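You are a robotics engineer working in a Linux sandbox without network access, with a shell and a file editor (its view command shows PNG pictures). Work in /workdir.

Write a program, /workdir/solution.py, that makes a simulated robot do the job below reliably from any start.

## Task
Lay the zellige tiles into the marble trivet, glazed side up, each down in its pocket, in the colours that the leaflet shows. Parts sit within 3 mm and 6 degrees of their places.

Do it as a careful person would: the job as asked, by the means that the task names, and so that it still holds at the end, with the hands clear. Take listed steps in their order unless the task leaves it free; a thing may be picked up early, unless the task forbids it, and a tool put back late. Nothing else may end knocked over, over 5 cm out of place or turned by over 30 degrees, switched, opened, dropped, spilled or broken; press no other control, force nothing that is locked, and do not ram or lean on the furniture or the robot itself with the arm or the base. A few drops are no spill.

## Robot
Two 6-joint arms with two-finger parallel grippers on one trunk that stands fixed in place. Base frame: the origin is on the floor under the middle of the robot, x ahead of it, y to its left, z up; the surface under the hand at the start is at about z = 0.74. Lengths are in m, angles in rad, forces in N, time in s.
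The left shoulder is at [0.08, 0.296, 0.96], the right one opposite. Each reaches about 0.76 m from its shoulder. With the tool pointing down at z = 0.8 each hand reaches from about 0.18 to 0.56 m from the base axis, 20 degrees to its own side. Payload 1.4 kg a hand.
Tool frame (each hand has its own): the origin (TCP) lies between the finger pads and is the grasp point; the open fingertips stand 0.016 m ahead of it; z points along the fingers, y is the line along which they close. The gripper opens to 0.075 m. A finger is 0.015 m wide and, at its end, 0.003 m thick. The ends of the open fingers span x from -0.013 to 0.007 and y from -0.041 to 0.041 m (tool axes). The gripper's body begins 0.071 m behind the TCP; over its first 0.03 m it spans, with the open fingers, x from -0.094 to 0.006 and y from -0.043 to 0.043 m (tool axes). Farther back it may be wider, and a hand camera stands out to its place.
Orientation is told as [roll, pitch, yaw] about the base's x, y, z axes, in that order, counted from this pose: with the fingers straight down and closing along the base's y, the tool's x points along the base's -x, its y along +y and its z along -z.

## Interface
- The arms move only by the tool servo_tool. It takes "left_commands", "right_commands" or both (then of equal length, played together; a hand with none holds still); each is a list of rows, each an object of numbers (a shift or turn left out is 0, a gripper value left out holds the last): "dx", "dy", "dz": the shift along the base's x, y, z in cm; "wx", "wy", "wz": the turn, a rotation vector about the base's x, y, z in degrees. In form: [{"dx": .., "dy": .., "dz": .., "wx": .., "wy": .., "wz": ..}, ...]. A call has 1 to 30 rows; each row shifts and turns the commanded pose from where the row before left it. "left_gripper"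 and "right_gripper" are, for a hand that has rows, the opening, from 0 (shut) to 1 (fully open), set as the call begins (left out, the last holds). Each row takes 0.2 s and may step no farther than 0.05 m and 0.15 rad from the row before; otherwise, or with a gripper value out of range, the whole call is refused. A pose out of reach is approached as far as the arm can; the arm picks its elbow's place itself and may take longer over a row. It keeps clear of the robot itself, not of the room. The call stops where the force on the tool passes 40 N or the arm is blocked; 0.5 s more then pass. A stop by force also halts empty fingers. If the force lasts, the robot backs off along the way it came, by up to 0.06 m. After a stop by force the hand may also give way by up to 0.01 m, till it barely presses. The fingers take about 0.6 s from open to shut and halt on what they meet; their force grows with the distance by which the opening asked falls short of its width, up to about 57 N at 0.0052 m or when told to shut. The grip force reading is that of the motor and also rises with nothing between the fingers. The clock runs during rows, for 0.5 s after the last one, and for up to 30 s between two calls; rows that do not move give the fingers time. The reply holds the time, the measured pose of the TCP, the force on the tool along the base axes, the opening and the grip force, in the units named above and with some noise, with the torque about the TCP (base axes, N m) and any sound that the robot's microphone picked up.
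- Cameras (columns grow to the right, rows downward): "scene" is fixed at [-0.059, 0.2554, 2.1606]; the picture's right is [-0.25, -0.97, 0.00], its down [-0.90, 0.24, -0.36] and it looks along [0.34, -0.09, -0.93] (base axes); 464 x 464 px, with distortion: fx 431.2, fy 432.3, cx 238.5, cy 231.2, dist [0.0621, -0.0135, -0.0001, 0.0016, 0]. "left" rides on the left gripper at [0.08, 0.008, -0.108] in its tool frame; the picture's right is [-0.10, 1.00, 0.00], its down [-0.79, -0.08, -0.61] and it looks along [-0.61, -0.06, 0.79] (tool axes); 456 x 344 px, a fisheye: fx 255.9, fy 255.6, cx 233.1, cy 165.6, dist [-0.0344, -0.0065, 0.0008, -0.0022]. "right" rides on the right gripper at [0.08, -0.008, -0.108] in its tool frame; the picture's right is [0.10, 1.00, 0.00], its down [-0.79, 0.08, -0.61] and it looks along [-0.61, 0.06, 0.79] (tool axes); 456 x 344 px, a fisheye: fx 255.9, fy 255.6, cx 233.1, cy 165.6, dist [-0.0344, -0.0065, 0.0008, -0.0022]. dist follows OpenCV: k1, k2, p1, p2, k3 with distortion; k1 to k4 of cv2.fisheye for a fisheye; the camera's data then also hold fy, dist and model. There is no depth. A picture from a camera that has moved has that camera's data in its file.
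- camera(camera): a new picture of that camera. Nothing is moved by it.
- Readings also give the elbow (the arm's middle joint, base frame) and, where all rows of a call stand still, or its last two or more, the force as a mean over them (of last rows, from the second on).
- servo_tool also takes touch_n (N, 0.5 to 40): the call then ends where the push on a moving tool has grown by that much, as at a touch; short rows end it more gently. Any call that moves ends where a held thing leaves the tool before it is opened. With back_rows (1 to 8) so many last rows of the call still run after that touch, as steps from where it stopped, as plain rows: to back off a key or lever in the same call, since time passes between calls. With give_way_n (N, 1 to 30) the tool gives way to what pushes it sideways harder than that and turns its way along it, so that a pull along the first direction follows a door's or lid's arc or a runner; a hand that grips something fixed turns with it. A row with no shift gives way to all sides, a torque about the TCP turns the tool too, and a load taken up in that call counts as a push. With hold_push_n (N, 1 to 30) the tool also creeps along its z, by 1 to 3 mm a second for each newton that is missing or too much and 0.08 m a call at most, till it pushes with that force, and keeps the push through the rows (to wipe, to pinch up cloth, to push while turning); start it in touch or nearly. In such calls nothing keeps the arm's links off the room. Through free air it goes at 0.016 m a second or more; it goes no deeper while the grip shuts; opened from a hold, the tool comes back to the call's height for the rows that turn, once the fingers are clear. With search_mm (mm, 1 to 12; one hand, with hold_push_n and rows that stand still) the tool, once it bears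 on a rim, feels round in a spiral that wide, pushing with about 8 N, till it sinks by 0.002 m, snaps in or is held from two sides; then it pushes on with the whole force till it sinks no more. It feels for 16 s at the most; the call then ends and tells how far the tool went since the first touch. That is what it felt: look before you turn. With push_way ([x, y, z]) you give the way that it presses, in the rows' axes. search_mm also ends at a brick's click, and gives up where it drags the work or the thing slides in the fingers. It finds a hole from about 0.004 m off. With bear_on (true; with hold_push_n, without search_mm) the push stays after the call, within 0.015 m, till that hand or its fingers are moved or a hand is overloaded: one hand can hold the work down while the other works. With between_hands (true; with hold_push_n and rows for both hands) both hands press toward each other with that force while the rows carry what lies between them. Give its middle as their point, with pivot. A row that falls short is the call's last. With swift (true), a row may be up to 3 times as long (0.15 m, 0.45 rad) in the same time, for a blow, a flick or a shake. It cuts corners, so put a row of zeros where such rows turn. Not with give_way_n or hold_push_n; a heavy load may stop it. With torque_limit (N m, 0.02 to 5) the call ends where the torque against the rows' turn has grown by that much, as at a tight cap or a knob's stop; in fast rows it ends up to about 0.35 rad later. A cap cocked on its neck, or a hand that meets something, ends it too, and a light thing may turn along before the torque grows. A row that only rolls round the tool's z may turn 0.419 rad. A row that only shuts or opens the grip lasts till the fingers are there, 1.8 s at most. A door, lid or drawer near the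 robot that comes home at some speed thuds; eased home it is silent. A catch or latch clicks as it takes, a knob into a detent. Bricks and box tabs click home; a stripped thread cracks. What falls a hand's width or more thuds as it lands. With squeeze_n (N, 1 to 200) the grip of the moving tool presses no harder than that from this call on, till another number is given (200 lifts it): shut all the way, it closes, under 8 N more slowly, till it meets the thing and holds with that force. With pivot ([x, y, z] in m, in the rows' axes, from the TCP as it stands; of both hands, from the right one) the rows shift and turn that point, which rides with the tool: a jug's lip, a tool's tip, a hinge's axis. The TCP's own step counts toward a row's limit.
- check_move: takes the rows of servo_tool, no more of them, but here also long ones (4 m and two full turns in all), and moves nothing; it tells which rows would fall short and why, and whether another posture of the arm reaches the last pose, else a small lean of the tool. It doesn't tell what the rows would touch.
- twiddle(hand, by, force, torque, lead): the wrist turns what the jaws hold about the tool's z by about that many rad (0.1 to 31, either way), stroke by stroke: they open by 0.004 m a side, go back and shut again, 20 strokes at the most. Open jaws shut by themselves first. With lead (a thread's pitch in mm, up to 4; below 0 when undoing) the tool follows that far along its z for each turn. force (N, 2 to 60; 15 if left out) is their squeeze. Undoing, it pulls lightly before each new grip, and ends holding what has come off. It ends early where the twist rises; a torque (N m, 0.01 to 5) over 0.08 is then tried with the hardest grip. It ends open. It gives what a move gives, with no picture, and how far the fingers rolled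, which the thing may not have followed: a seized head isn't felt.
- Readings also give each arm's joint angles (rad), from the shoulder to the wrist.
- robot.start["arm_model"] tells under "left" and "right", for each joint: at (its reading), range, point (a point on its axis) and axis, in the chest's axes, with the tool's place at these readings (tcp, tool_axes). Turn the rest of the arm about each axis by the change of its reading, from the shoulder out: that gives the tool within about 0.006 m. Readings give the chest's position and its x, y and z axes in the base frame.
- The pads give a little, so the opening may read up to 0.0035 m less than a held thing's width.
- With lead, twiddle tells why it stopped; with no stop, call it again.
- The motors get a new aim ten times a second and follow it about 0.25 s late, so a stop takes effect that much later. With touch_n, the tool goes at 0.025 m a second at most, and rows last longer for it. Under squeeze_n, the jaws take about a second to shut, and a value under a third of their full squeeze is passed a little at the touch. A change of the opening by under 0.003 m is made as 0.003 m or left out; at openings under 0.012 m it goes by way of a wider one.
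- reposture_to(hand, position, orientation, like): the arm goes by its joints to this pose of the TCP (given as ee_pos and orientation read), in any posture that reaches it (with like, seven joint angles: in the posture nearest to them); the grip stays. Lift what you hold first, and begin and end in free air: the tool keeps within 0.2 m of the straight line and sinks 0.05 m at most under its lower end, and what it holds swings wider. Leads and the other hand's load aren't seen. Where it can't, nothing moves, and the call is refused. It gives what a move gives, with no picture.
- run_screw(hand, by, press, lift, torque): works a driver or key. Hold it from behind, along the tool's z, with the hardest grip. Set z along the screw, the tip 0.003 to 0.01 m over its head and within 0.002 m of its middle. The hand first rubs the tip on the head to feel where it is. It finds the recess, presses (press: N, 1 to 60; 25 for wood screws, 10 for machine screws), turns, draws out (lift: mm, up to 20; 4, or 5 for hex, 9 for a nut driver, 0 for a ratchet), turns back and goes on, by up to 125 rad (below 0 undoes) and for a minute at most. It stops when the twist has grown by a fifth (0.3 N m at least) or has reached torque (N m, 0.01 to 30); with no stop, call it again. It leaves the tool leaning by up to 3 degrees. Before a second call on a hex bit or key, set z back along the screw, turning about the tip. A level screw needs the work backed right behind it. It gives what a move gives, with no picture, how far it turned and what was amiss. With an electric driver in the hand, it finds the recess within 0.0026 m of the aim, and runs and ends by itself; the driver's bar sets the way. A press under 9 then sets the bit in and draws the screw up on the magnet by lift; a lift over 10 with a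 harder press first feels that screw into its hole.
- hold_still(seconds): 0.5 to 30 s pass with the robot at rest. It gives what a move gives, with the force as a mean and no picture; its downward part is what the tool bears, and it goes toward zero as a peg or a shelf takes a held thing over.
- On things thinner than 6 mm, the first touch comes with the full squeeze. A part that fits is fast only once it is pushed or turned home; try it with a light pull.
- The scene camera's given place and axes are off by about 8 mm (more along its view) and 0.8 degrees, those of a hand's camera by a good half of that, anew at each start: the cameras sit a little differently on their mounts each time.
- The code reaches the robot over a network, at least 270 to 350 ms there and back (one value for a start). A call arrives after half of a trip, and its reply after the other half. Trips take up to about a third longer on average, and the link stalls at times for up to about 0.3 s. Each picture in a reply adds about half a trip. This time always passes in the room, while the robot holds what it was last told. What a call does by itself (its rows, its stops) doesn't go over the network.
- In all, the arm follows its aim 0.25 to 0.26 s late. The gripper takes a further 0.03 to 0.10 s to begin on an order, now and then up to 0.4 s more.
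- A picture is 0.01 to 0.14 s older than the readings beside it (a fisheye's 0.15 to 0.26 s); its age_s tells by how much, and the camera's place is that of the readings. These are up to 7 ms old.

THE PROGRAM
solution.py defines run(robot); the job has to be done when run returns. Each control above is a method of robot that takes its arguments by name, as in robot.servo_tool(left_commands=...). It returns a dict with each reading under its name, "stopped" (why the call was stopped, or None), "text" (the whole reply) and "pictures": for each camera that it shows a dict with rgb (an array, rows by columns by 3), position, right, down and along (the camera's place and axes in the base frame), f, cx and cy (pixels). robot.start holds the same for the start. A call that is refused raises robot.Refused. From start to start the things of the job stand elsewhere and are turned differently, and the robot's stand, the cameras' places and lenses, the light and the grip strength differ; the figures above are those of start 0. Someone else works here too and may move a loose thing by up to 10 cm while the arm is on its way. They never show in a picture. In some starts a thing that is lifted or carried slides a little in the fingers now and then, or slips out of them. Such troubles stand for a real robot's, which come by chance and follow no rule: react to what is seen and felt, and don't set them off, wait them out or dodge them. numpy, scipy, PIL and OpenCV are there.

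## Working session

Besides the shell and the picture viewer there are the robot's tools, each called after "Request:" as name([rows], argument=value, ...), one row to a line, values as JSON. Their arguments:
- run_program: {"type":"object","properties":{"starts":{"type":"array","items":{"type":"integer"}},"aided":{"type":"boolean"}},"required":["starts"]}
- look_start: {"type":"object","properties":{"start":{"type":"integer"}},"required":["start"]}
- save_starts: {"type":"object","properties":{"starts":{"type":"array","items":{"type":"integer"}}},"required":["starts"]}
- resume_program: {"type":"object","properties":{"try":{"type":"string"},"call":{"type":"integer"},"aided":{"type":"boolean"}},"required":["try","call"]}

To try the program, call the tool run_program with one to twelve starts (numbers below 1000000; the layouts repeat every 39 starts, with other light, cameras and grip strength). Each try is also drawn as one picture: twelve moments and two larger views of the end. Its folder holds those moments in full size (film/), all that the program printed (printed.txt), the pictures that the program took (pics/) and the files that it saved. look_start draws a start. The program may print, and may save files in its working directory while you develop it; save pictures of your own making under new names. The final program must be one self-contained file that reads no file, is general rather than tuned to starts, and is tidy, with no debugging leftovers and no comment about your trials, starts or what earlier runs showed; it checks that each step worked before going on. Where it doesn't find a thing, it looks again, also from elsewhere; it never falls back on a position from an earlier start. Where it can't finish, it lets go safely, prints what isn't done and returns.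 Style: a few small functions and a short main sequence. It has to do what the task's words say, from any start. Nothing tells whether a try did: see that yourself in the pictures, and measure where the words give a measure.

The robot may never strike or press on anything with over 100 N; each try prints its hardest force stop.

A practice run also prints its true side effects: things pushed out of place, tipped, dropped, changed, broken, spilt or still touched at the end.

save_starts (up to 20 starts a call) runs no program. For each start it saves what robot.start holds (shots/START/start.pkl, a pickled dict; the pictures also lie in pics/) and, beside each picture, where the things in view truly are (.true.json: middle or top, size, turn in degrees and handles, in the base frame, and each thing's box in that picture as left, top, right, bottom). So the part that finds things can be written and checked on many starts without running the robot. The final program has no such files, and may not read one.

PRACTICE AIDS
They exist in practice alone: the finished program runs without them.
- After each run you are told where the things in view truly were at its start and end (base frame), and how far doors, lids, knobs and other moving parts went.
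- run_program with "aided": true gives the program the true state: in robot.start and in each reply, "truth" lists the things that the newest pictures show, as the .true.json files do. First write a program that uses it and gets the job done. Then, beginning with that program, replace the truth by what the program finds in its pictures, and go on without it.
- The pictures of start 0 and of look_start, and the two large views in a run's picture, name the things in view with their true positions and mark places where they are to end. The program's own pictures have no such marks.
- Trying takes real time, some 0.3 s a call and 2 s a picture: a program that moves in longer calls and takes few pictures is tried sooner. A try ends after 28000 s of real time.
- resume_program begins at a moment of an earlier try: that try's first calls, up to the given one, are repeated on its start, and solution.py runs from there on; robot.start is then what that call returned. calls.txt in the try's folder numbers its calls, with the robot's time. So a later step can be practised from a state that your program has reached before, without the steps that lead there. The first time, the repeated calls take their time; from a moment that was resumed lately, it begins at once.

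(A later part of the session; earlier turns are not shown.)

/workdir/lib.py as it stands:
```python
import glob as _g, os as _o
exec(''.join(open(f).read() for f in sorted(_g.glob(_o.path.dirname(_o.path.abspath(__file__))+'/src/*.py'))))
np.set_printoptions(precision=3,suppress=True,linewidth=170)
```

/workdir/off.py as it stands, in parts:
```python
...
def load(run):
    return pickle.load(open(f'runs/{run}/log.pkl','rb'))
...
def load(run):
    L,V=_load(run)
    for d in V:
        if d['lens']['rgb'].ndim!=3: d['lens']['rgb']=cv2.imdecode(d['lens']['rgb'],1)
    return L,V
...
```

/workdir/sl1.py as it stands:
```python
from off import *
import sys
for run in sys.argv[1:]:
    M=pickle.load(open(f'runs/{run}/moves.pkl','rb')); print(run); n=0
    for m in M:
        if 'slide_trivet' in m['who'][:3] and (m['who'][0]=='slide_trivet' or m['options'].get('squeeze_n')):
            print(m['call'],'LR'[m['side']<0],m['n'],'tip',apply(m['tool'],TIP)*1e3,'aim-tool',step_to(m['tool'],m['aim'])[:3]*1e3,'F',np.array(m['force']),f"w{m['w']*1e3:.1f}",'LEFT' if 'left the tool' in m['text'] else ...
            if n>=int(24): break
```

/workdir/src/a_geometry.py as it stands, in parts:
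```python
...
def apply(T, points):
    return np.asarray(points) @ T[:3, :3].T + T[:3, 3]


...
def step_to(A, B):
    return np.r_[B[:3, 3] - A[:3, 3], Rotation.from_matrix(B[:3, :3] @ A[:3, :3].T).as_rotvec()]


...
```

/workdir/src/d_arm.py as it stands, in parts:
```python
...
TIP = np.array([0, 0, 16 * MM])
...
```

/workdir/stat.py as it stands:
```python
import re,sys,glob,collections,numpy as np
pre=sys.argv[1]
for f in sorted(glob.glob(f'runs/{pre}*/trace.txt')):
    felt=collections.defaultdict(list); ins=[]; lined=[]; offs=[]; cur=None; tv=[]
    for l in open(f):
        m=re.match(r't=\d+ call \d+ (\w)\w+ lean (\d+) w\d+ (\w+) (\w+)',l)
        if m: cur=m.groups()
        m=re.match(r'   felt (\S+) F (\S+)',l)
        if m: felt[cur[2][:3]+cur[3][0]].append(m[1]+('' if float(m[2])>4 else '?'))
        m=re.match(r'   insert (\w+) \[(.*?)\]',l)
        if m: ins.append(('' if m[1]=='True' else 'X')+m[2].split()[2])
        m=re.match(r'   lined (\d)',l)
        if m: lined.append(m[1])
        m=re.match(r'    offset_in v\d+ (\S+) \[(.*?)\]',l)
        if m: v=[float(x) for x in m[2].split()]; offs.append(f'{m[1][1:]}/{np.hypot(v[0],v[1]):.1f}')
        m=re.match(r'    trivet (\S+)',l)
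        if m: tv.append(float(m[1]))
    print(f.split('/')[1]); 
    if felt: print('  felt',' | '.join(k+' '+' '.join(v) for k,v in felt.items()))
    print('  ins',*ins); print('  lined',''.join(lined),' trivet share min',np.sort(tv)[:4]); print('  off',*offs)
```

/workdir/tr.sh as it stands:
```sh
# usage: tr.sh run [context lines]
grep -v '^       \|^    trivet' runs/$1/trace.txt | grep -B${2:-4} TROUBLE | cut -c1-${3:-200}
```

```bash
cd /workdir; python3 stat.py 028; for r in 21 24; do echo == $r; grep -v '^       \|^    trivet' runs/028_start$r/trace.txt | head -24 | cut -c1-200; python3 sl1.py 028_start$r; done
```

```text
028_start10
  felt redl -0.8 | blup 0.7 -0.6 2.7? | grep 0.0 -1.0 1.4 -0.9 -1.8 -0.6 0.2 | yeld -0.3 4.3 -0.6 | blad 0.7 -0.8 1.3 -0.8 | reds 1.5 1.3
  ins 0.2 -0.6 -0.9 X8.4 X1.5 X8.6 1.7 -0.2 -0.1 0.5 -0.2 -0.8 -0.3 0.2 -0.8 -0.2 0.7 -0.5 0.5 0.3 -0.1 -0.2
  lined 2225212222522432422422224412252222232414222321  trivet share min [0.61 0.61 0.62 0.63]
  off .89/1.3 .90/0.8 .90/1.5 .93/1.4 .81/1.9 .83/0.5 .87/0.9 .95/0.9 .87/0.9 .90/0.7 .89/0.6 .90/1.6 .88/0.3 .68/0.5 .85/0.6 .84/0.6 .95/1.0 .86/0.6 .85/0.6
028_start21
  felt redl 1.4? -0.7? | blup -0.8 -0.5 0.7 1.2 0.5 -0.0 0.2 -0.6 | grep 0.5 1.1
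  ins 0.2 -1. -0.8 0.1 X3.7 X8.2 -0.9 -0.1
  lined 32222222212123162224121112335222  trivet share min [0.77 0.77 0.77 0.77]
  off .74/0.9 .92/0.8 .89/0.4 .92/0.8 .87/1.8 .89/1.1
028_start24
  felt redl -1.3 -0.2? | blup -1.2 0.3 -0.5 2.6 -0.7 | grep 0.8 1.8 -0.1 0.8 | yeld 0.5 0.7 0.9 2.0? | blad 0.7 1.1 2.5 1.1 | reds 2.3
  ins -0.3 -1.4 -0.8 -1.2 -0.1 0.4 -0.3 -0.3 -0. -0.6 -1.1 0.4 X9.9 X8.6 -0.6 -0.9 -0.5 0.3 0.3 0.2
  lined 2211211122221121221222222214222326232344232322221323  trivet share min [0.62 0.63 0.64 0.65]
  off .83/1.5 .90/1.0 .91/0.8 .94/1.7 .92/0.4 .90/1.3 .85/1.4 .85/1.9 .87/0.8 .91/0.6 .89/0.4 .82/0.6 .78/1.3 .81/1.2 .77/0.3 .91/0.5 .76/1.3 .87/1.0
028_start33
  felt redl -1.7? | blup -3.0 1.7 -1.4 -1.1? | grep 0.1 0.7 0.6 | yeld 1.4 1.0 0.6 3.1 | blad 3.0 1.2 | reds 2.7 3.4?
  ins 0.3 -3. -0.9 -1.7 -1.5 0.5 -2.2 -1.3 -0.4 -0.7 -1.2 -1.1 -0.8 -0.4 -2.1 -0.3 1.7 2.1 1.2
  lined 22222222212322222222121323232624212223  trivet share min [0.52 0.54 0.56 0.59]
  off .89/1.1 .91/1.1 .86/1.1 .91/2.1 .91/0.8 .92/0.6 .85/1.3 .87/0.9 .89/1.6 .88/0.3 .89/1.7 .88/0.9 .93/1.5 .87/1.8 .80/1.2 .89/1.3 .83/0.2 .86/0.8 .91/1.4
== 21
bearings [596.7 116.7 760. ] y175 t0 [array([-0.3,  1.2, -0.1,  1.3,  1.4, -0.9, -0.2,  0.8, -0.8,  0.2, -1.1]), array([ 0.1,  0.8,  0.3,  0.1,  1.1,  1.2,  0.2, -0.8, -1.4, -0.2, -0.9])]
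survey: loose 19 laid 0 trivet [596.8 117.3 760. ] y175 t0 call 60 v13
   lined 3 el0.87 [ 0.4  1.4  1.5 -0.4] [-1.6 -0.6 -3.2  0.2] [ 0.8 -0.9  3.2  0.2]
   pinch left w22.7 lean 20
   lined 2 el0.76 [ 1.2 -1.7  0.5  0.2] [ 0.3 -0.2  0.8 -0.3]
!! TROUBLE the right hand does not hold the trivet call 79
survey: loose 19 laid 0 trivet [597.4 117.6 760. ] y175 t0 call 115 v30
   lined 2 el1.62 [ 1.5  1.  -0.7 -0.1] [-0.   1.3  0.9 -0.1]
!! TROUBLE stopped in row 1 (left hand): the force on the tool passed its limit at 53 N (the readings are from after the stop); the commanded pose is now the measured one call 123
survey: loose 19 laid 0 trivet [596.6 116.3 760. ] y175 t0 call 154 v44
   lined 2 el0.86 [-1.4 -0.6 -1.9 -0.3] [-0.2 -0.   0.9  0.1]
   pinch left w22.0 lean 20
   lined 2 el0.75 [ 0.8 -1.9  1.  -0.1] [-0.2 -1.5 -1.6 -0.1]
!! TROUBLE the right hand does not hold the trivet call 171
survey: loose 19 laid 0 trivet [596.5 116.1 760. ] y175 t0 call 207 v60
   lined 2 el0.88 [-1.4 -0.6 -0.7 -0. ] [-0.4 -0.5 -0.6  0.1]
   pinch left w22.0 lean 20
   lined 2 el0.76 [ 2.6 -2.1  1.5 -0.2] [ 0.4 -0.8  0.5 -0.1]
!! TROUBLE the right hand does not hold the trivet call 224
survey: loose 19 laid 0 trivet [596.9 117.6 760. ] y175 t0 call 260 v76
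   lined 2 el1.61 [-0.1  1.5 -0.8 -0. ] [ 1.2  0.   0.4 -0. ]
!! TROUBLE stopped in row 1 (left hand): the force on the tool passed its limit at 48 N (the readings are from after the stop); the commanded pose is now the measured one call 268
survey: loose 19 laid 0 trivet [598.2 117.2 760. ] y175 t0 call 299 v90
   lined 2 el1.53 [1.9 0.9 1.  0.4] [-1.3 -0.6  0.   0.2]
028_start21
== 24
bearings [551.4  32.7 760. ] y178 t0 [array([-0.3,  0.4,  0.6,  0.7, -1. , -0.3, -0.7,  3.1, -1.4,  0.2, -0.8]), array([-0.4,  0.8,  0.1,  1.8,  1.4, -0.4,  0.7, -3.1, -0.7, -0.4, -0.9])]
survey: loose 19 laid 0 trivet [553.6  32.3 760. ] y178 t0 call 60 v13
   lined 2 el1.17 [2.  0.6 1.  0.1] [ 0.5  0.6 -1.2  0.1]
   pinch left w22.1 lean 20
   lined 2 el1.04 [ 2.6 -1.4  0.9 -0.2] [ 0.2 -0.3 -0.5 -0.1]
   pinch right w22.1 lean 20
slid [553.6  32.3 760. ] y178 t0 -> [525.1  34.1 760. ] y179 t0 goal [508.4  32.7 760. ] y178 t0
   lined 1 el1.05 [-0.7  0.5  0.8 -0.2]
   pinch left w21.6 lean 10
   lined 1 el0.85 [-0.6 -1.3 -0.2  0.1]
   pinch right w23.0 lean 10
slid [525.1  34.1 760. ] y179 t0 -> [524.8  34.2 760. ] y179 t0 goal [508.4  32.7 760. ] y178 t0
   lined 2 el1.05 [0.9 1.7 1.9 0.1] [-1.4  0.3 -1.1 -0. ]
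   pinch left w22.4 lean 10
   lined 1 el0.86 [-0.6 -1.   0.7 -0.2]
   pinch right w21.6 lean 10
slid [524.8  34.2 760. ] y179 t0 -> [522.9  34.1 760. ] y179 t0 goal [508.4  32.7 760. ] y178 t0
  study v40 red large star 0.80 [259.2 291.2 757.1] y2 t0  err[-5.8  1.2  0.6] tilt 0/0
t=402 call 136 left lean 20 w50 red large star [259.2 291.2 757.1] y-88 t0
   felt -1.3 F 7.2
    locate v41 0.68 [-0.8 -0.4  0.  -0.   0.   0.7]  err[-6.5  0.8 -1.7] tilt 0/0
   lined 1 el2.68 [-2.   0.1  0.2 -0.6]
   width 48.2 held [-1.5  0.  -0.1]
    -> red large star at 0 degrees [522.9  34.1 769.5] y-46 t0
028_start24
78 L 15 tip [517.6 160.7 765.9] aim-tool [-1.9 -1.1  2.4] F [ 4.6 -1.9 -2.2] w0.0 
78 R 15 tip [504.1 -96.  764.2] aim-tool [1.4 2.7 2. ] F [ 5.1  2.6 -2. ] w0.0 
79 L 1 tip [516.2 161.7 764.7] aim-tool [ 1.3 -1.   1.2] F [ 1.2 -1.1 -1.4] w0.0 
79 R 1 tip [505.1 -96.4 764.9] aim-tool [-1.   0.4 -0.7] F [-2.3 -1.3 -0.4] w0.0 
80 L 0 tip [516.7 161.  764.9] aim-tool [ 0.8 -0.3  1. ] F [-2.2  0.7 -0.2] w16.0 
80 R 0 tip [504.  -96.8 764.2] aim-tool [ 0.1  0.8 -0. ] F [ 3.2  2.3 -1.4] w16.0 
100 L 15 tip [526.  158.9 758.6] aim-tool [-9.7  0.6  8.3] F [ 12.   -1.5 -10.3] w21.6 
100 R 15 tip [522.  -90.9 757.4] aim-tool [-14.4  -3.3   7.9] F [ 11.8   4.3 -11.8] w22.4 
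101 L 1 tip [528.  159.4 756.7] aim-tool [-1.9 -0.6  1.9] F [-1.6 -0.7 -2.2] w21.6 
101 R 1 tip [523.7 -90.6 755.7] aim-tool [-1.5 -0.3  1.8] F [ 7.1  1.6 -2.5] w22.4 
102 L 0 tip [526.9 160.3 756.8] aim-tool [-0.9 -1.4  1.8] F [ 1.6 -1.  -0.9] w38.6 
102 R 0 tip [523.9 -91.2 755.1] aim-tool [-1.7  0.3  2.4] F [-0.7 -0.4 -1.5] w38.4 
125 L 15 tip [525.  158.3 758.2] aim-tool [-8.8 -1.1  9. ] F [ 11.5  -0.8 -11.4] w21.8 
125 R 15 tip [520.7 -91.4 758.9] aim-tool [-13.1  -3.    7.6] F [ 12.3   4.  -10.2] w21.6 
126 L 1 tip [526.7 159.3 756.2] aim-tool [-1.5 -1.1  2. ] F [ 2.5  0.3 -4.2] w21.8 
126 R 1 tip [522.5 -91.5 756.9] aim-tool [-1.6  0.   2. ] F [-4.8 -2.7 -4.9] w21.6 
127 L 0 tip [527.  160.  755.8] aim-tool [-1.7 -1.8  2.5] F [-0.4  0.7 -0.3] w37.8 
127 R 0 tip [522.6 -91.9 756.3] aim-tool [-1.7  0.4  2.6] F [-0.1  0.5 -0.3] w37.5 
192 L 15 tip [525.  158.3 757.4] aim-tool [-9.7  1.2  8.7] F [  9.4  -2.1 -11.1] w22.4 
192 R 15 tip [520.3 -91.1 758.4] aim-tool [-12.5  -2.4   7.6] F [ 12.6   2.7 -10.1] w21.6 
193 L 1 tip [526.6 158.8 755.3] aim-tool [-1.5 -0.5  2.1] F [-4.8  1.7 -4.9] w22.1 
193 R 1 tip [522.2 -91.3 756.7] aim-tool [-1.8  0.2  1.7] F [-2.3 -2.4 -5.5] w21.6 
194 L 0 tip [526.8 159.4 754.9] aim-tool [-1.7 -1.1  2.5] F [ 0.2 -0.8  0.6] w38.1 
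194 R 0 tip [522.3 -91.8 756.2] aim-tool [-1.9  0.7  2.2] F [0.6 0.1 0.8] w37.8 
```

View /workdir/runs/028_start21/film.png

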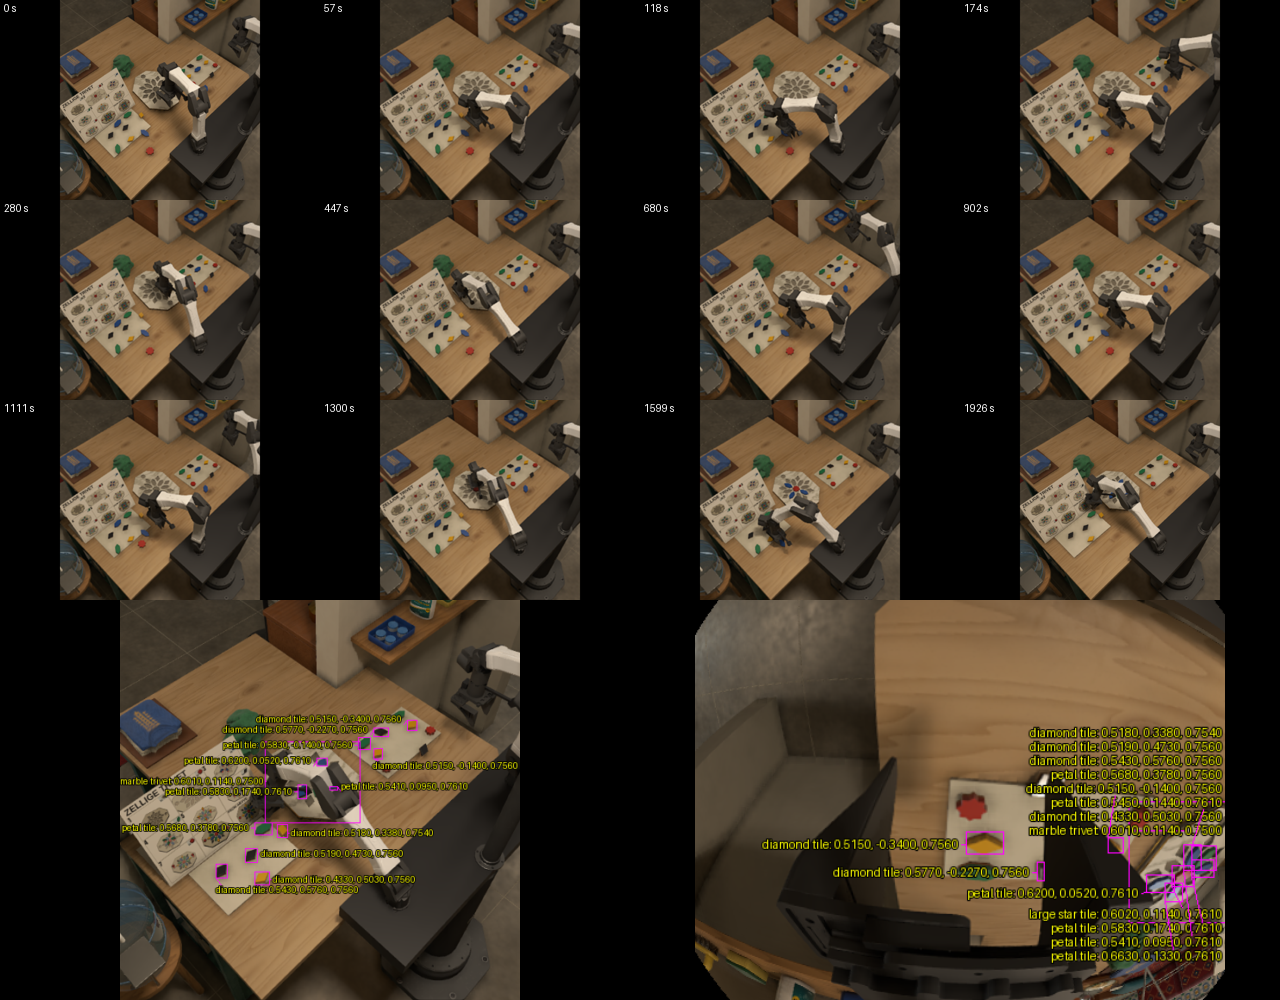

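```bash
cd /workdir && grep -A20 -m1 '^survey' runs/028_start24/trace.txt | cut -c1-100; sh tr.sh 028_start24 8 200; sh tr.sh 028_start33 6 200; sh tr.sh 028_start21 7 170 | tail -24; grep -h -B12 -A3 'insert False' runs/028_start{10,24}/trace.txt | grep '^t=\|insert\|felt\|->' | cut -c1-170
```

```text
survey: loose 19 laid 0 trivet [553.6  32.3 760. ] y178 t0 call 60 v13
       blue petal [ 289.7 -311.2  759.9] y-12 t0
       black diamond [ 521.8 -273.1  759.9] y3 t0
       blue petal [406.4 392.8 760.1] y87 t0
       black diamond [425.2 288.6 760.2] y15 t0
       yellow diamond [ 456.5 -243.9  760. ] y92 t0
       yellow diamond [515.8 391.9 759.9] y140 t0
       blue petal [ 460.7 -340.6  760.3] y87 t0
       red small star [ 391.2 -467.1  760.2] y-3 t0
       black diamond [ 385.2 -389.8  760.1] y96 t0
       yellow diamond [ 525.2 -329.8  760.2] y141 t0
       blue petal [394.4 497.5 760.1] y88 t0
       yellow diamond [290.3 382.6 760. ] y118 t0
       green petal [529.3 300.5 760.5] y87 t0
       green petal [ 529.9 -441.3  760.5] y88 t0
       green petal [ 388.  -227.8  760.4] y151 t0
       black diamond [451.7 499.8 760.1] y83 t0
       red small star [ 467.8 -161.   759.9] y28 t0
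       red large star [255.  291.4 759.9] y3 t0
       green petal [532.2 495.7 760.6] y90 t0
    trivet 0.97 [ 0.5 -0.2 -0.1  0.1  0.  -0. ]
slid [524.8  34.2 760. ] y179 t0 -> [522.9  34.1 760. ] y179 t0 goal [508.4  32.7 760. ] y178 t0
  study v40 red large star 0.80 [259.2 291.2 757.1] y2 t0  err[-5.8  1.2  0.6] tilt 0/0
t=402 call 136 left lean 20 w50 red large star [259.2 291.2 757.1] y-88 t0
   felt -1.3 F 7.2
    locate v41 0.68 [-0.8 -0.4  0.  -0.   0.   0.7]  err[-6.5  0.8 -1.7] tilt 0/0
   lined 1 el2.68 [-2.   0.1  0.2 -0.6]
   width 48.2 held [-1.5  0.  -0.1]
    -> red large star at 0 degrees [522.9  34.1 769.5] y-46 t0
!! TROUBLE stopped in row 4 (left hand): the held thing left the tool; the commanded pose is now the measured one call 146
    see v142 0.86 [ 0.1 -0.1  0.1  0.1  0.3 -0. ]  err[-3.1 -7.5 -0.2] tilt 0/0
   lined 4 el0.90 [ 0.3 -1.5  2.6  0.1] [ 0.6 -0.8 -0.8  0.1] [-1.1 -0.9 -0.3  0.2] [0.3 0.9 1.5 0.2]
    see v143 0.96 [ 0.6 -0.1  0.6  0.1  0.6 -0. ]  err[-3.4 -7.3 -0.6] tilt 1/0
   insert True [ 0.2  0.5 -0.3 -0.1  1.   0.2] sunk True give 2.9 raised 0.0 bite 7.9 F [3.3 1.3 9.8] w27.8
    offset_in v144 0.89 [-1.1  0.6  0.   0.  -0.  -1.5]  err[-3.7 -6.5  2.1] tilt 0/0
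t=1188 call 495 left lean 0 w29 black diamond [213.  302.3 757.9] y91 t0
!! TROUBLE left hand out of reach, approached as far as the arm can: row 6 (row 6: the arm would meet the robot's body; short by 0.009 m and 0.0 rad) call 499
  study v144 red large star 0.76 [355.5 479.1 757.8] y18 t0  err[-6.5  4.1  0.3] tilt 0/0
t=1143 call 431 left lean 27 w50 red large star [355.5 479.1 757.8] y18 t0
   felt 1.4 F 1.0
    locate v145 0.73 [-1.7 -2.5 -0.  -0.  -0.   0.7]  err[-8.2  1.6  1.7] tilt 0/0
   lined 1 el2.34 [ 0.1  1.4  1.6 -0.8]
!! TROUBLE the left hand does not hold the red large star call 440
--
t=1896 call 766 left lean 38 w30 green petal [580.2 403.5 763.4] y86 t0
   felt 1.1 F 8.0
    locate v231 0.84 [-1.8  1.  -0.   0.   0.   1.9]  err[-4.6  4.5 -0. ] tilt 0/0
    locate v232 0.79 [ 0.2 -0.8  0.   0.  -0.   0.7]  err[-4.5  3.8  0. ] tilt 0/0
   lined 2 el0.82 [ 2.6  0.8  7.2 -1.8] [-0.3  0.1 -0.4 -0.9]
   width 29.2 held [0.9 0.  0. ]
    -> green petal at 157.5 degrees [653.9  88.2 769.5] y-28 t0
!! TROUBLE stopped in row 5 (left hand): the held thing left the tool; the commanded pose is now the measured one call 779
--
    play({self: path[k:k + 24]}, rest * (k + 24 >= len(path)), **options)
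    ~~~~^^^^^^^^^^^^^^^^^^^^^^^^^^^^^^^^^^^^^^^^^^^^^^^^^^^^^^^^^^^^^^^^^
  File "solution.py", line 1484, in play
    try: _play(paths, rest, opening, **options)
  File "solution.py", line 775, in play
    raise Trouble(stopped)
  File "solution.py", line 1479, in _ti
    if STATE['troubles'] > MAX_TROUBLES: raise RuntimeError('too many troubles')
    -> blue petal at 292.5 degrees [567.5  36.  769.5] y47 t0
   insert False [-0.2 -0.2  8.4  0.3 -0.4  0.1] sunk False give 0.8 raised -1.1 bite 2.6 F [-4.7 -4.6  6.3] w28.8
   insert False [-1.1 -0.5  1.5 -0.3  0.4  0.2] sunk False give 0.8 raised 0.4 bite 2.4 F [-2.1 -0.2  7. ] w28.8
   insert False [ 0.9  0.4  8.6  1.2 -1.1 -0.3] sunk False give 0.8 raised -0.9 bite 3.6 F [-5.3 -3.9  6.4] w28.8
    -> yellow diamond at 180 degrees [621.7  32.6 769.5] y-1 t0
   insert False [ 4.7 -3.5  9.9 -1.1 -1.6 -0.4] sunk False give 1.0 raised -1.1 bite 2.2 F [-7.8  3.2  5.5] w27.4
   insert False [ 4.9 -3.4  8.6 -0.8 -1.9 -0.2] sunk False give 1.0 raised -2.1 bite 0.8 F [-5.6  2.7  8.8] w27.4
```

View /workdir/runs/028_start24/film.png

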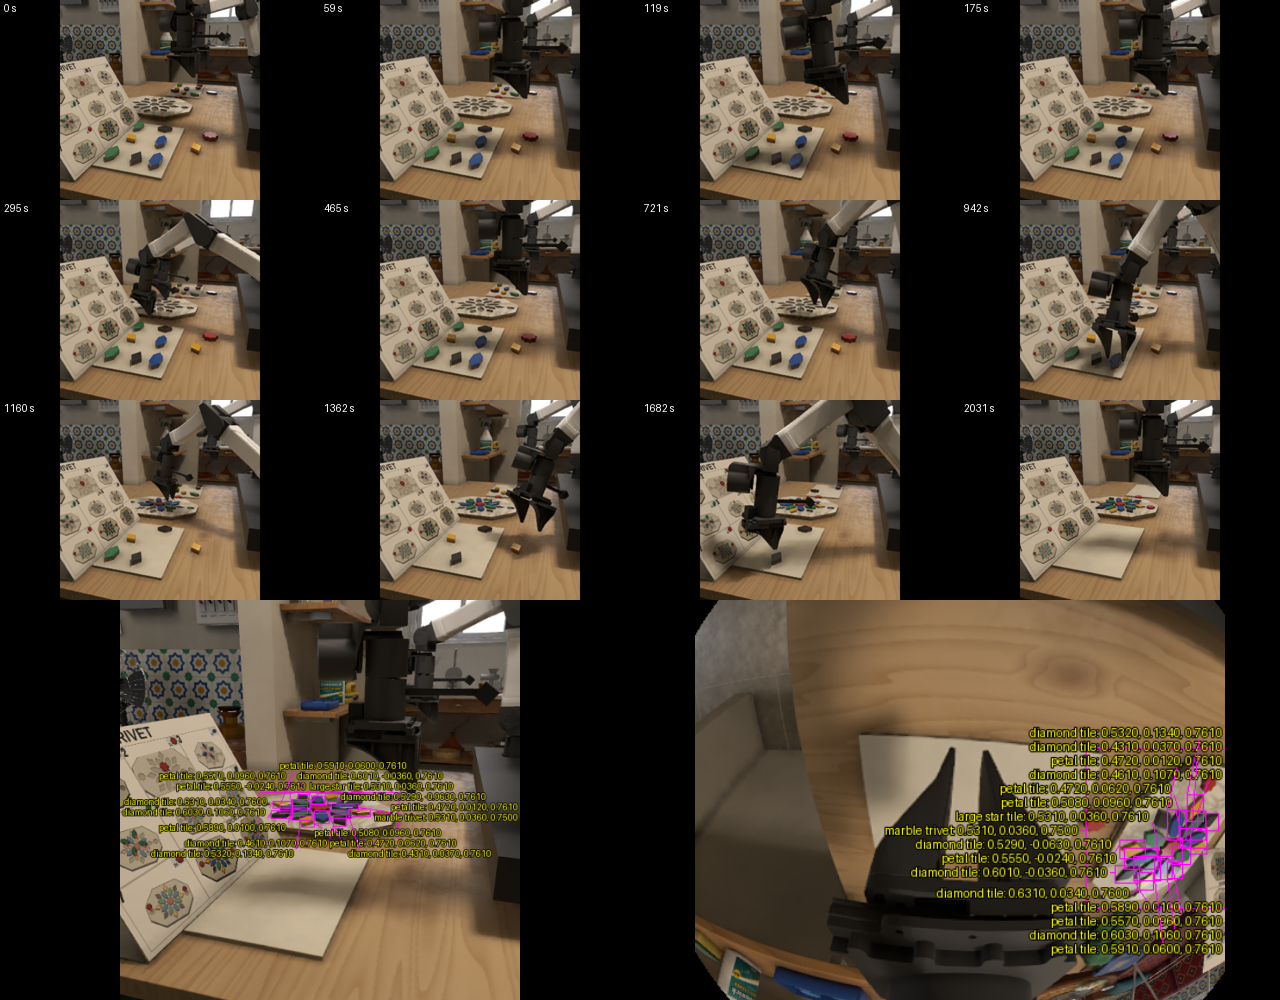

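```bash
cd /workdir && grep -v '^    trivet\|^       ' runs/028_start10/trace.txt | grep -B16 -A22 -m1 'insert False' | cut -c1-170;  grep -v '^    trivet\|^       ' runs/028_start24/trace.txt | grep -B16 -A14 -m1 'insert False' | cut -c1-170; cat > m1.py <<'E'
from off import *
import sys
run=sys.argv[1]; a,b=map(int,sys.argv[2:4]); L,V=load(run)
M=pickle.load(open(f'runs/{run}/moves.pkl','rb'))
for m in M:
    if a<=m['call']<=b: print(m['call'],'LR'[m['side']<0],m['n'],m['rest'],'<'.join(m['who'][1:4]),'tip',apply(m['tool'],TIP)*1e3,'aim-tool',step_to(m['tool'],m['aim'])[:3]*1e3,'F',np.array(m['force']),f"w{m['w']*1e3:.1f}",[l[:90] for l in m['text'].splitlines() if 'stopped' in l or 'sound' in l or 'finger_force' in l and ('left' in l)==(m['side']>0)])
for k,d in enumerate(V):
    if a<=d['call']<=b and d['truth']:
        t=min([t for t in d['truth'] if 'tile' in t['name']],key=lambda t:np.linalg.norm(np.array(t['centre'])-d['tool'][:3,3])); print('view',k,'call',d['call'],d['who'],t['name'],np.array(t['centre'])*1e3,t['yaw'],t['tilt'],'tip',apply(d['tool'],TIP)*1e3)
E
python3 m1.py 028_start24 136 147; python3 m1.py 028_start21 431 441;  python3 m1.py 028_start21 770 780
```

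```text
    see v53 0.89 [-0.   0.1  0.1  0.1 -0.1 -0. ]  err[ 1.1  7.6 -1.1] tilt 0/1
   lined 2 el1.10 [2.4 1.4 3.3 0.1] [-0.7 -0.  -0.9  0.1]
    see v54 0.90 [ 0.2  0.   0.1  0.2 -0.2 -0. ]  err[ 1.3  7.2 -2.3] tilt 0/0
   insert True [-0.5  0.  -0.9  0.2 -0.3  0.1] sunk True give 0.8 raised 0.0 bite 7.7 F [-0.1 -0.5  8.8] w29.1
    offset_in v55 0.90 [-1.1 -1.  -0.  -0.   0.  -0.4]  err[0.7 6.9 0.6] tilt 0/0
t=447 call 176 right lean 34 w30 blue petal [ 348.1 -348.9  757.4] y15 t0
   felt 2.7 F 2.5
    locate v56 0.77 [-0.7 -1.4 -0.1 -0.  -0.   0.5]  err[2.3 3.7 3.5] tilt 0/0
    locate v57 0.76 [ 0.3 -1.3  0.  -0.   0.  -1.6]  err[2.6 2.4 3.5] tilt 0/0
   lined 2 el2.64 [-1.4  2.8 -0.5 -0.3] [-1.1  0.8  0.3  1.1]
   width 28.8 held [ 0.3  0.  -0.3]
    -> blue petal at 292.5 degrees [567.5  36.  769.5] y47 t0
    see v58 0.87 [-0.2 -0.1 -0.4 -1.1  1.1  0. ]  err[-3.4  5.7  2.4] tilt 3/1
    see v59 0.83 [ 0.1 -0.   0.1  0.2 -0.2  0. ]  err[-2.9  5.5  2.2] tilt 0/2
   lined 2 el0.94 [-0.8 -1.4  1.2 -0.2] [-0.3 -0.6 -0.1 -0. ]
    see v60 0.88 [ 0.  -0.   0.   0.1 -0.1  0. ]  err[-3.3  6.2  1.1] tilt 1/2
   insert False [-0.2 -0.2  8.4  0.3 -0.4  0.1] sunk False give 0.8 raised -1.1 bite 2.6 F [-4.7 -4.6  6.3] w28.8
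    see v61 0.83 [-0.2  0.1 -0.2  0.5 -0.5 -0. ]  err[-0.3  6.2  0.1] tilt 1/2
    see v62 0.86 [-0.   0.  -0.   0.1 -0.1 -0. ]  err[-0.5  7.2  0.6] tilt 0/1
    see v63 0.84 [-0. -0.  0.  0. -0. -0.]  err[0.6 6.  0.7] tilt 0/1
    see v64 0.86 [-0.  0. -0. -0. -0. -0.]  err[0.9 5.8 1.3] tilt 0/1
    see v65 0.83 [ 0. -0.  0. -0.  0.  0.]  err[-0.1  5.8  0.7] tilt 0/1
   lined 5 el0.87 [0.  1.6 0.8 0.1] [-1.7  0.2 -0.8  0. ] [ 0.7  1.7  0.3 -0.1] [-1.4 -0.6 -0.2  0.1] [1.2 0.6 1.2 0.1]
    see v66 0.62 [-0.8 -0.1 -1.5 -0.2  0.2 -0. ]  err[-1.6  5.6 -1.4] tilt 0/5
   insert False [-1.1 -0.5  1.5 -0.3  0.4  0.2] sunk False give 0.8 raised 0.4 bite 2.4 F [-2.1 -0.2  7. ] w28.8
    see v67 0.75 [ 0.9  0.2  1.8  1.2 -1.2  0. ]  err[-4.2  5.5  1.9] tilt 2/6
    see v68 0.84 [ 0.1  0.   0.3  0.8 -0.7  0. ]  err[-3.5  5.5  2.7] tilt 1/4
   lined 2 el0.78 [ 1.3 -0.3  2.3  0.4] [ 0.2  0.   1.3 -0.2]
    see v69 0.85 [ 0.2 -0.   0.2  0.3 -0.3  0. ]  err[-3.5  4.7  1. ] tilt 2/5
   insert False [ 0.9  0.4  8.6  1.2 -1.1 -0.3] sunk False give 0.8 raised -0.9 bite 3.6 F [-5.3 -3.9  6.4] w28.8
    see v70 0.85 [-0.4  0.  -0.5  1.  -1.  -0. ]  err[-1.   7.9  0.9] tilt 1/3
    see v71 0.89 [-0.1  0.1 -0.   0.3 -0.3 -0. ]  err[-1.3  7.7  0.6] tilt 0/1
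   lined 2 el0.59 [ 0.2  1.1  0.2 -0. ] [0.3 0.4 1.2 0.2]
    see v72 0.76 [-0.5  0.5  0.2  1.2 -1.1 -0. ]  err[-2.   9.  -1.5] tilt 2/4
   insert True [-1.4 -0.5  1.7  1.  -1.2  0.2] sunk True give 0.3 raised -0.9 bite 3.4 F [-3.1 -2.2  9.4] w28.8
    offset_in v73 0.93 [-0.6 -1.3 -0.  -0.   0.  -0.2]  err[-0.1  8.1  2.2] tilt 0/0
t=549 call 230 left lean 34 w30 blue petal [379.3 270.6 759.8] y-1 t8
    locate v74 0.77 [ 3.  -0.3 -1.   0.   0.   0.3]  err[-1.5  6.2 -1.7] tilt 8/8
    locate v75 0.78 [-4.8  0.3  1.1 -0.  -0.  -0.8]  err[-6.3  6.5 -0.5] tilt 8/8
    offset_in v162 0.82 [-0.5 -0.3 -0.  -0.   0.   1.3]  err[-6.5 -3.2  2. ] tilt 0/0
t=1541 call 617 left lean 38 w29 yellow diamond [294.4 383.5 756.7] y116 t0
   felt 2.0 F 0.5
    locate v163 0.77 [ 0.5 -1.7 -0.  -0.  -0.  -3.2]  err[-7.1 -5.2  2.1] tilt 0/0
    locate v164 0.80 [ 0.8 -1.3 -0.  -0.   0.   2.9]  err[-6.3 -6.4  2.1] tilt 0/0
    locate v165 0.75 [-0.7 -1.5 -0.   0.   0.  -3.6]  err[-7.1 -7.9  2.1] tilt 0/0
    locate v166 0.86 [-0.2  1.6  0.   0.  -0.   0.3]  err[-7.2 -6.3  2.1] tilt 0/0
   lined 4 el2.58 [-1.7  3.   2.3  3.7] [-1.   1.7  0.2 -2.6] [1.  1.6 0.2 2.7] [ 0.7 -2.3 -0.2  0.4]
   width 27.4 held [-1.5 -0.   1. ]
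    -> yellow diamond at 180 degrees [621.7  32.6 769.5] y-1 t0
    see v167 0.80 [-0.1  0.1 -0.6  0.1  0.1 -0. ]  err[-14.   -1.7   2.9] tilt 0/1
    see v168 0.82 [-0.   0.  -0.1  0.2  0.3 -0. ]  err[-13.5  -2.3   3.1] tilt 1/1
    see v169 0.80 [ 0.  -0.   0.   0.1  0.  -0. ]  err[-13.9  -0.6   3.4] tilt 0/2
    see v170 0.83 [ 0.  -0.   0.1 -0.2 -0.3 -0. ]  err[-13.1  -1.    3.9] tilt 0/1
   lined 4 el0.91 [-0.5  3.2  0.2 -0.1] [-1.2  0.4 -0.8 -0.3] [ 0.8 -0.6  1.5 -0.2] [-0.7 -0.1 -0.2 -0.2]
    see v171 0.80 [ 0.   0.   0.1 -0.1 -0.2 -0. ]  err[-14.   -0.7   1.7] tilt 2/2
   insert False [ 4.7 -3.5  9.9 -1.1 -1.6 -0.4] sunk False give 1.0 raised -1.1 bite 2.2 F [-7.8  3.2  5.5] w27.4
    see v172 0.78 [-0.1  0.1 -0.4  0.1  0.2 -0. ]  err[-10.5  -3.6   1.7] tilt 0/1
    see v173 0.77 [ 0.1 -0.   0.2 -0.1 -0.2 -0. ]  err[-10.5  -3.4   2.1] tilt 1/2
   lined 2 el0.96 [ 0.3  3.5  3.  -0.1] [-0.2 -0.6  0.1 -0.2]
    see v174 0.83 [-0.   0.  -0.1  0.  -0.  -0. ]  err[-10.8  -2.9  -0.4] tilt 2/3
   insert False [ 4.9 -3.4  8.6 -0.8 -1.9 -0.2] sunk False give 1.0 raised -2.1 bite 0.8 F [-5.6  2.7  8.8] w27.4
    see v175 0.77 [ 0.   0.   0.1 -0.  -0.1 -0. ]  err[-6.9 -5.2  1. ] tilt 0/1
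    see v176 0.74 [-0.1  0.1 -0.3 -0.1 -0.1 -0. ]  err[-7.5 -5.7  0.4] tilt 0/1
    see v177 0.76 [ 0.1 -0.   0.3 -0.1 -0.2 -0. ]  err[-7.7 -6.2  0.1] tilt 0/1
   lined 3 el0.95 [-0.4  2.   4.  -0.1] [ 0.6  0.8 -0.2 -0.3] [ 0.4 -0.7  1.4 -0.3]
    see v178 0.62 [-0.   0.  -0.1  0.1  0.  -0. ]  err[-8.4 -5.8 -1.3] tilt 0/1
   insert True [ 1.1 -1.2 -0.6 -0.2 -0.1 -0.3] sunk True give 0.6 raised -2.1 bite 0.7 F [-2.6  2.3  9.8] w27.4
    offset_in v179 0.78 [-0.1  1.3  0.  -0.  -0.  -1. ]  err[-8.5 -3.2  3.4] tilt 0/0
  study v180 black diamond 0.82 [452.3 503.2 763.6] y83 t0  err[-1.7 -0.8 -0.9] tilt 0/0
  study v181 black diamond 0.79 [427.9 290.2 761.7] y16 t0  err[-2.1 -3.8 -2.8] tilt 0/0
137 L 11 2 travel<feel_top<g tip [256.4 289.6 781.4] aim-tool [ 3.7 -0.7  0.1] F [-0.6  1.   1.2] w0.0 ['left_finger_force: 41.2']
138 L 3 1 steer<g<feel_top tip [260.6 289.  767.4] aim-tool [ 3.3 -0.8  0.2] F [-1.   0.5  0.1] w0.0 ['left_finger_force: 40.9']
139 L 0 10 push_down<feel_top<g tip [260.5 289.4 757.5] aim-tool [ 3.4 -1.1 10.1] F [-1.4  0.2  7.2] w0.0 ['left_finger_force: 41.1']
140 L 2 0 rise<pick<take tip [265.4 288.7 777.6] aim-tool [-1.2 -0.4 -1.7] F [ 0.3  1.7 -2.1] w0.0 ['left_finger_force: 40.2']
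141 L 0 2 pick<take<g tip [263.7 288.8 778.9] aim-tool [ 0.4 -0.5 -3.1] F [-0.5  0.6 -0.4] w61.6 ['left_finger_force: 0.0']
142 L 7 1 approach<pick<take tip [257.3 288.7 764.4] aim-tool [ 3.1 -0.2 -3.3] F [-0.3  0.2  1.3] w61.6 ['left_finger_force: 0.1']
144 L 4 1 sink<pick<take tip [256.6 288.8 749.7] aim-tool [ 3.8 -0.3 -2.8] F [-0.6 -0.8  1.6] w61.6 ['left_finger_force: 0.1']
145 L 0 6 pick<take<g tip [256.7 289.5 749.2] aim-tool [ 3.8 -1.  -2.3] F [ 0.8 -0.5  0.4] w48.2 ['left_finger_force: 42.4']
146 L 4 0 rise<travel<carry_over tip [259.2 288.9 806.6] aim-tool [0. 0. 0.] F [-1.   0.1 -1.5] w9.2 ['left_finger_force: 0.0', 'stopped in row 4 (left hand): the held thing left the tool; the commanded pose is now the ']
147 L 3 2 rise<free_hands<work tip [260.7 289.1 849.2] aim-tool [-1.4 -0.2  0.8] F [ 0.5 -0.8 -2.6] w0.6 ['left_finger_force: 0.0']
view 40 call 136 study large star tile [265. 290. 748.] -42.0 0 tip [297.  313.3 807.3]
view 41 call 143 line_up large star tile [265. 290. 749.] -42.0 0 tip [257.3 288.7 764.4]
432 L 9 2 travel<feel_top<g tip [357.9 479.4 784. ] aim-tool [ 0.   1.7 -1. ] F [-0.4  0.4  1.6] w0.0 ['left_finger_force: 41.9']
433 L 3 1 steer<g<feel_top tip [356.8 481.1 768.5] aim-tool [ 1.1  1.7 -0.5] F [-0.2 -0.9  2.7] w0.0 ['left_finger_force: 41.9']
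434 L 0 10 push_down<feel_top<g tip [357.3 481.6 761.7] aim-tool [0.6 1.3 6.3] F [-1.   0.2  1. ] w0.0 ['left_finger_force: 42.0']
435 L 2 0 rise<pick<take tip [360.7 482.2 779.7] aim-tool [-2.6  0.6 -0.5] F [ 0.5  0.5 -2.8] w0.0 ['left_finger_force: 42.2']
436 L 0 2 pick<take<g tip [358.4 482.2 780. ] aim-tool [-0.4  0.7 -0.8] F [ 0.7  0.6 -2.5] w61.9 ['left_finger_force: 0.1']
437 L 7 1 approach<pick<take tip [356.3 480.  769.9] aim-tool [ 1.2  1.8 -2.3] F [0.2 0.5 1.9] w61.9 ['left_finger_force: 0.0']
439 L 4 1 sink<pick<take tip [357.4 480.4 754.5] aim-tool [ 0.1  1.4 -2.5] F [0.5 0.2 1.7] w61.9 ['left_finger_force: 0.0']
440 L 0 6 pick<take<g tip [359.2 482.6 755.7] aim-tool [-1.6 -0.7 -3.6] F [-2.9 -1.6  5.9] w44.3 ['left_finger_force: 41.6']
441 L 0 24 push_down<free_hands<work tip [359.6 482.2 755.6] aim-tool [-2.  -0.3 -3.5] F [-3.3 -1.3  7. ] w44.3 ['left_finger_force: 40.5']
view 144 call 431 study large star tile [362. 475. 749.] -27.0 0 tip [347.2 472.8 809.5]
view 145 call 438 line_up large star tile [362. 475. 749.] -27.0 0 tip [356.3 480.  769.9]
770 L 2 0 rise<pick<take tip [581.1 410.3 779.1] aim-tool [0.7 1.5 5.4] F [ 6.6 -0.1 -0.6] w0.0 ['left_finger_force: 2.3']
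771 L 0 2 pick<take<g tip [579.2 408.8 777.2] aim-tool [2.5 3.  7.3] F [2.2 0.4 0. ] w42.5 ['left_finger_force: 0.1']
772 L 7 1 approach<pick<take tip [581.6 409.7 782.1] aim-tool [1.5 1.2 0.1] F [-1.5 -0.5  1.1] w42.5 ['left_finger_force: 0.0']
774 L 7 1 approach<line_up<_lu tip [578.5 408.2 774.4] aim-tool [1.5 1.9 0.4] F [-2.8  0.4  2.2] w42.5 ['left_finger_force: 0.0']
776 L 4 1 sink<pick<take tip [579.7 408.7 761.4] aim-tool [ 0.3  1.4 -0.2] F [-3.3  0.   2. ] w42.5 ['left_finger_force: 0.0']
777 L 0 6 pick<take<g tip [579.3 408.5 759.3] aim-tool [0.8 1.5 1.9] F [-6.7 -0.3  0.1] w29.2 ['left_finger_force: 43.7']
778 L 3 0 rise<travel<carry_over tip [581.  407.2 796.9] aim-tool [-0.8  2.8  8.2] F [ 0.7 -0.2 -2. ] w29.2 ['left_finger_force: 43.3']
779 L 24 0 travel<carry_over<_co tip [565.6 355.6 796.5] aim-tool [0. 0. 0.] F [ 0.   0.3 -0.3] w0.0 ['left_finger_force: 3.8', 'stopped in row 5 (left hand): the held thing left the tool; the commanded pose is now the ']
view 231 call 773 line_up petal tile [583. 400. 756.] -93.0 0 tip [581.6 409.7 782.1]
view 232 call 775 line_up petal tile [583. 400. 756.] -93.0 0 tip [578.5 408.2 774.4]
```

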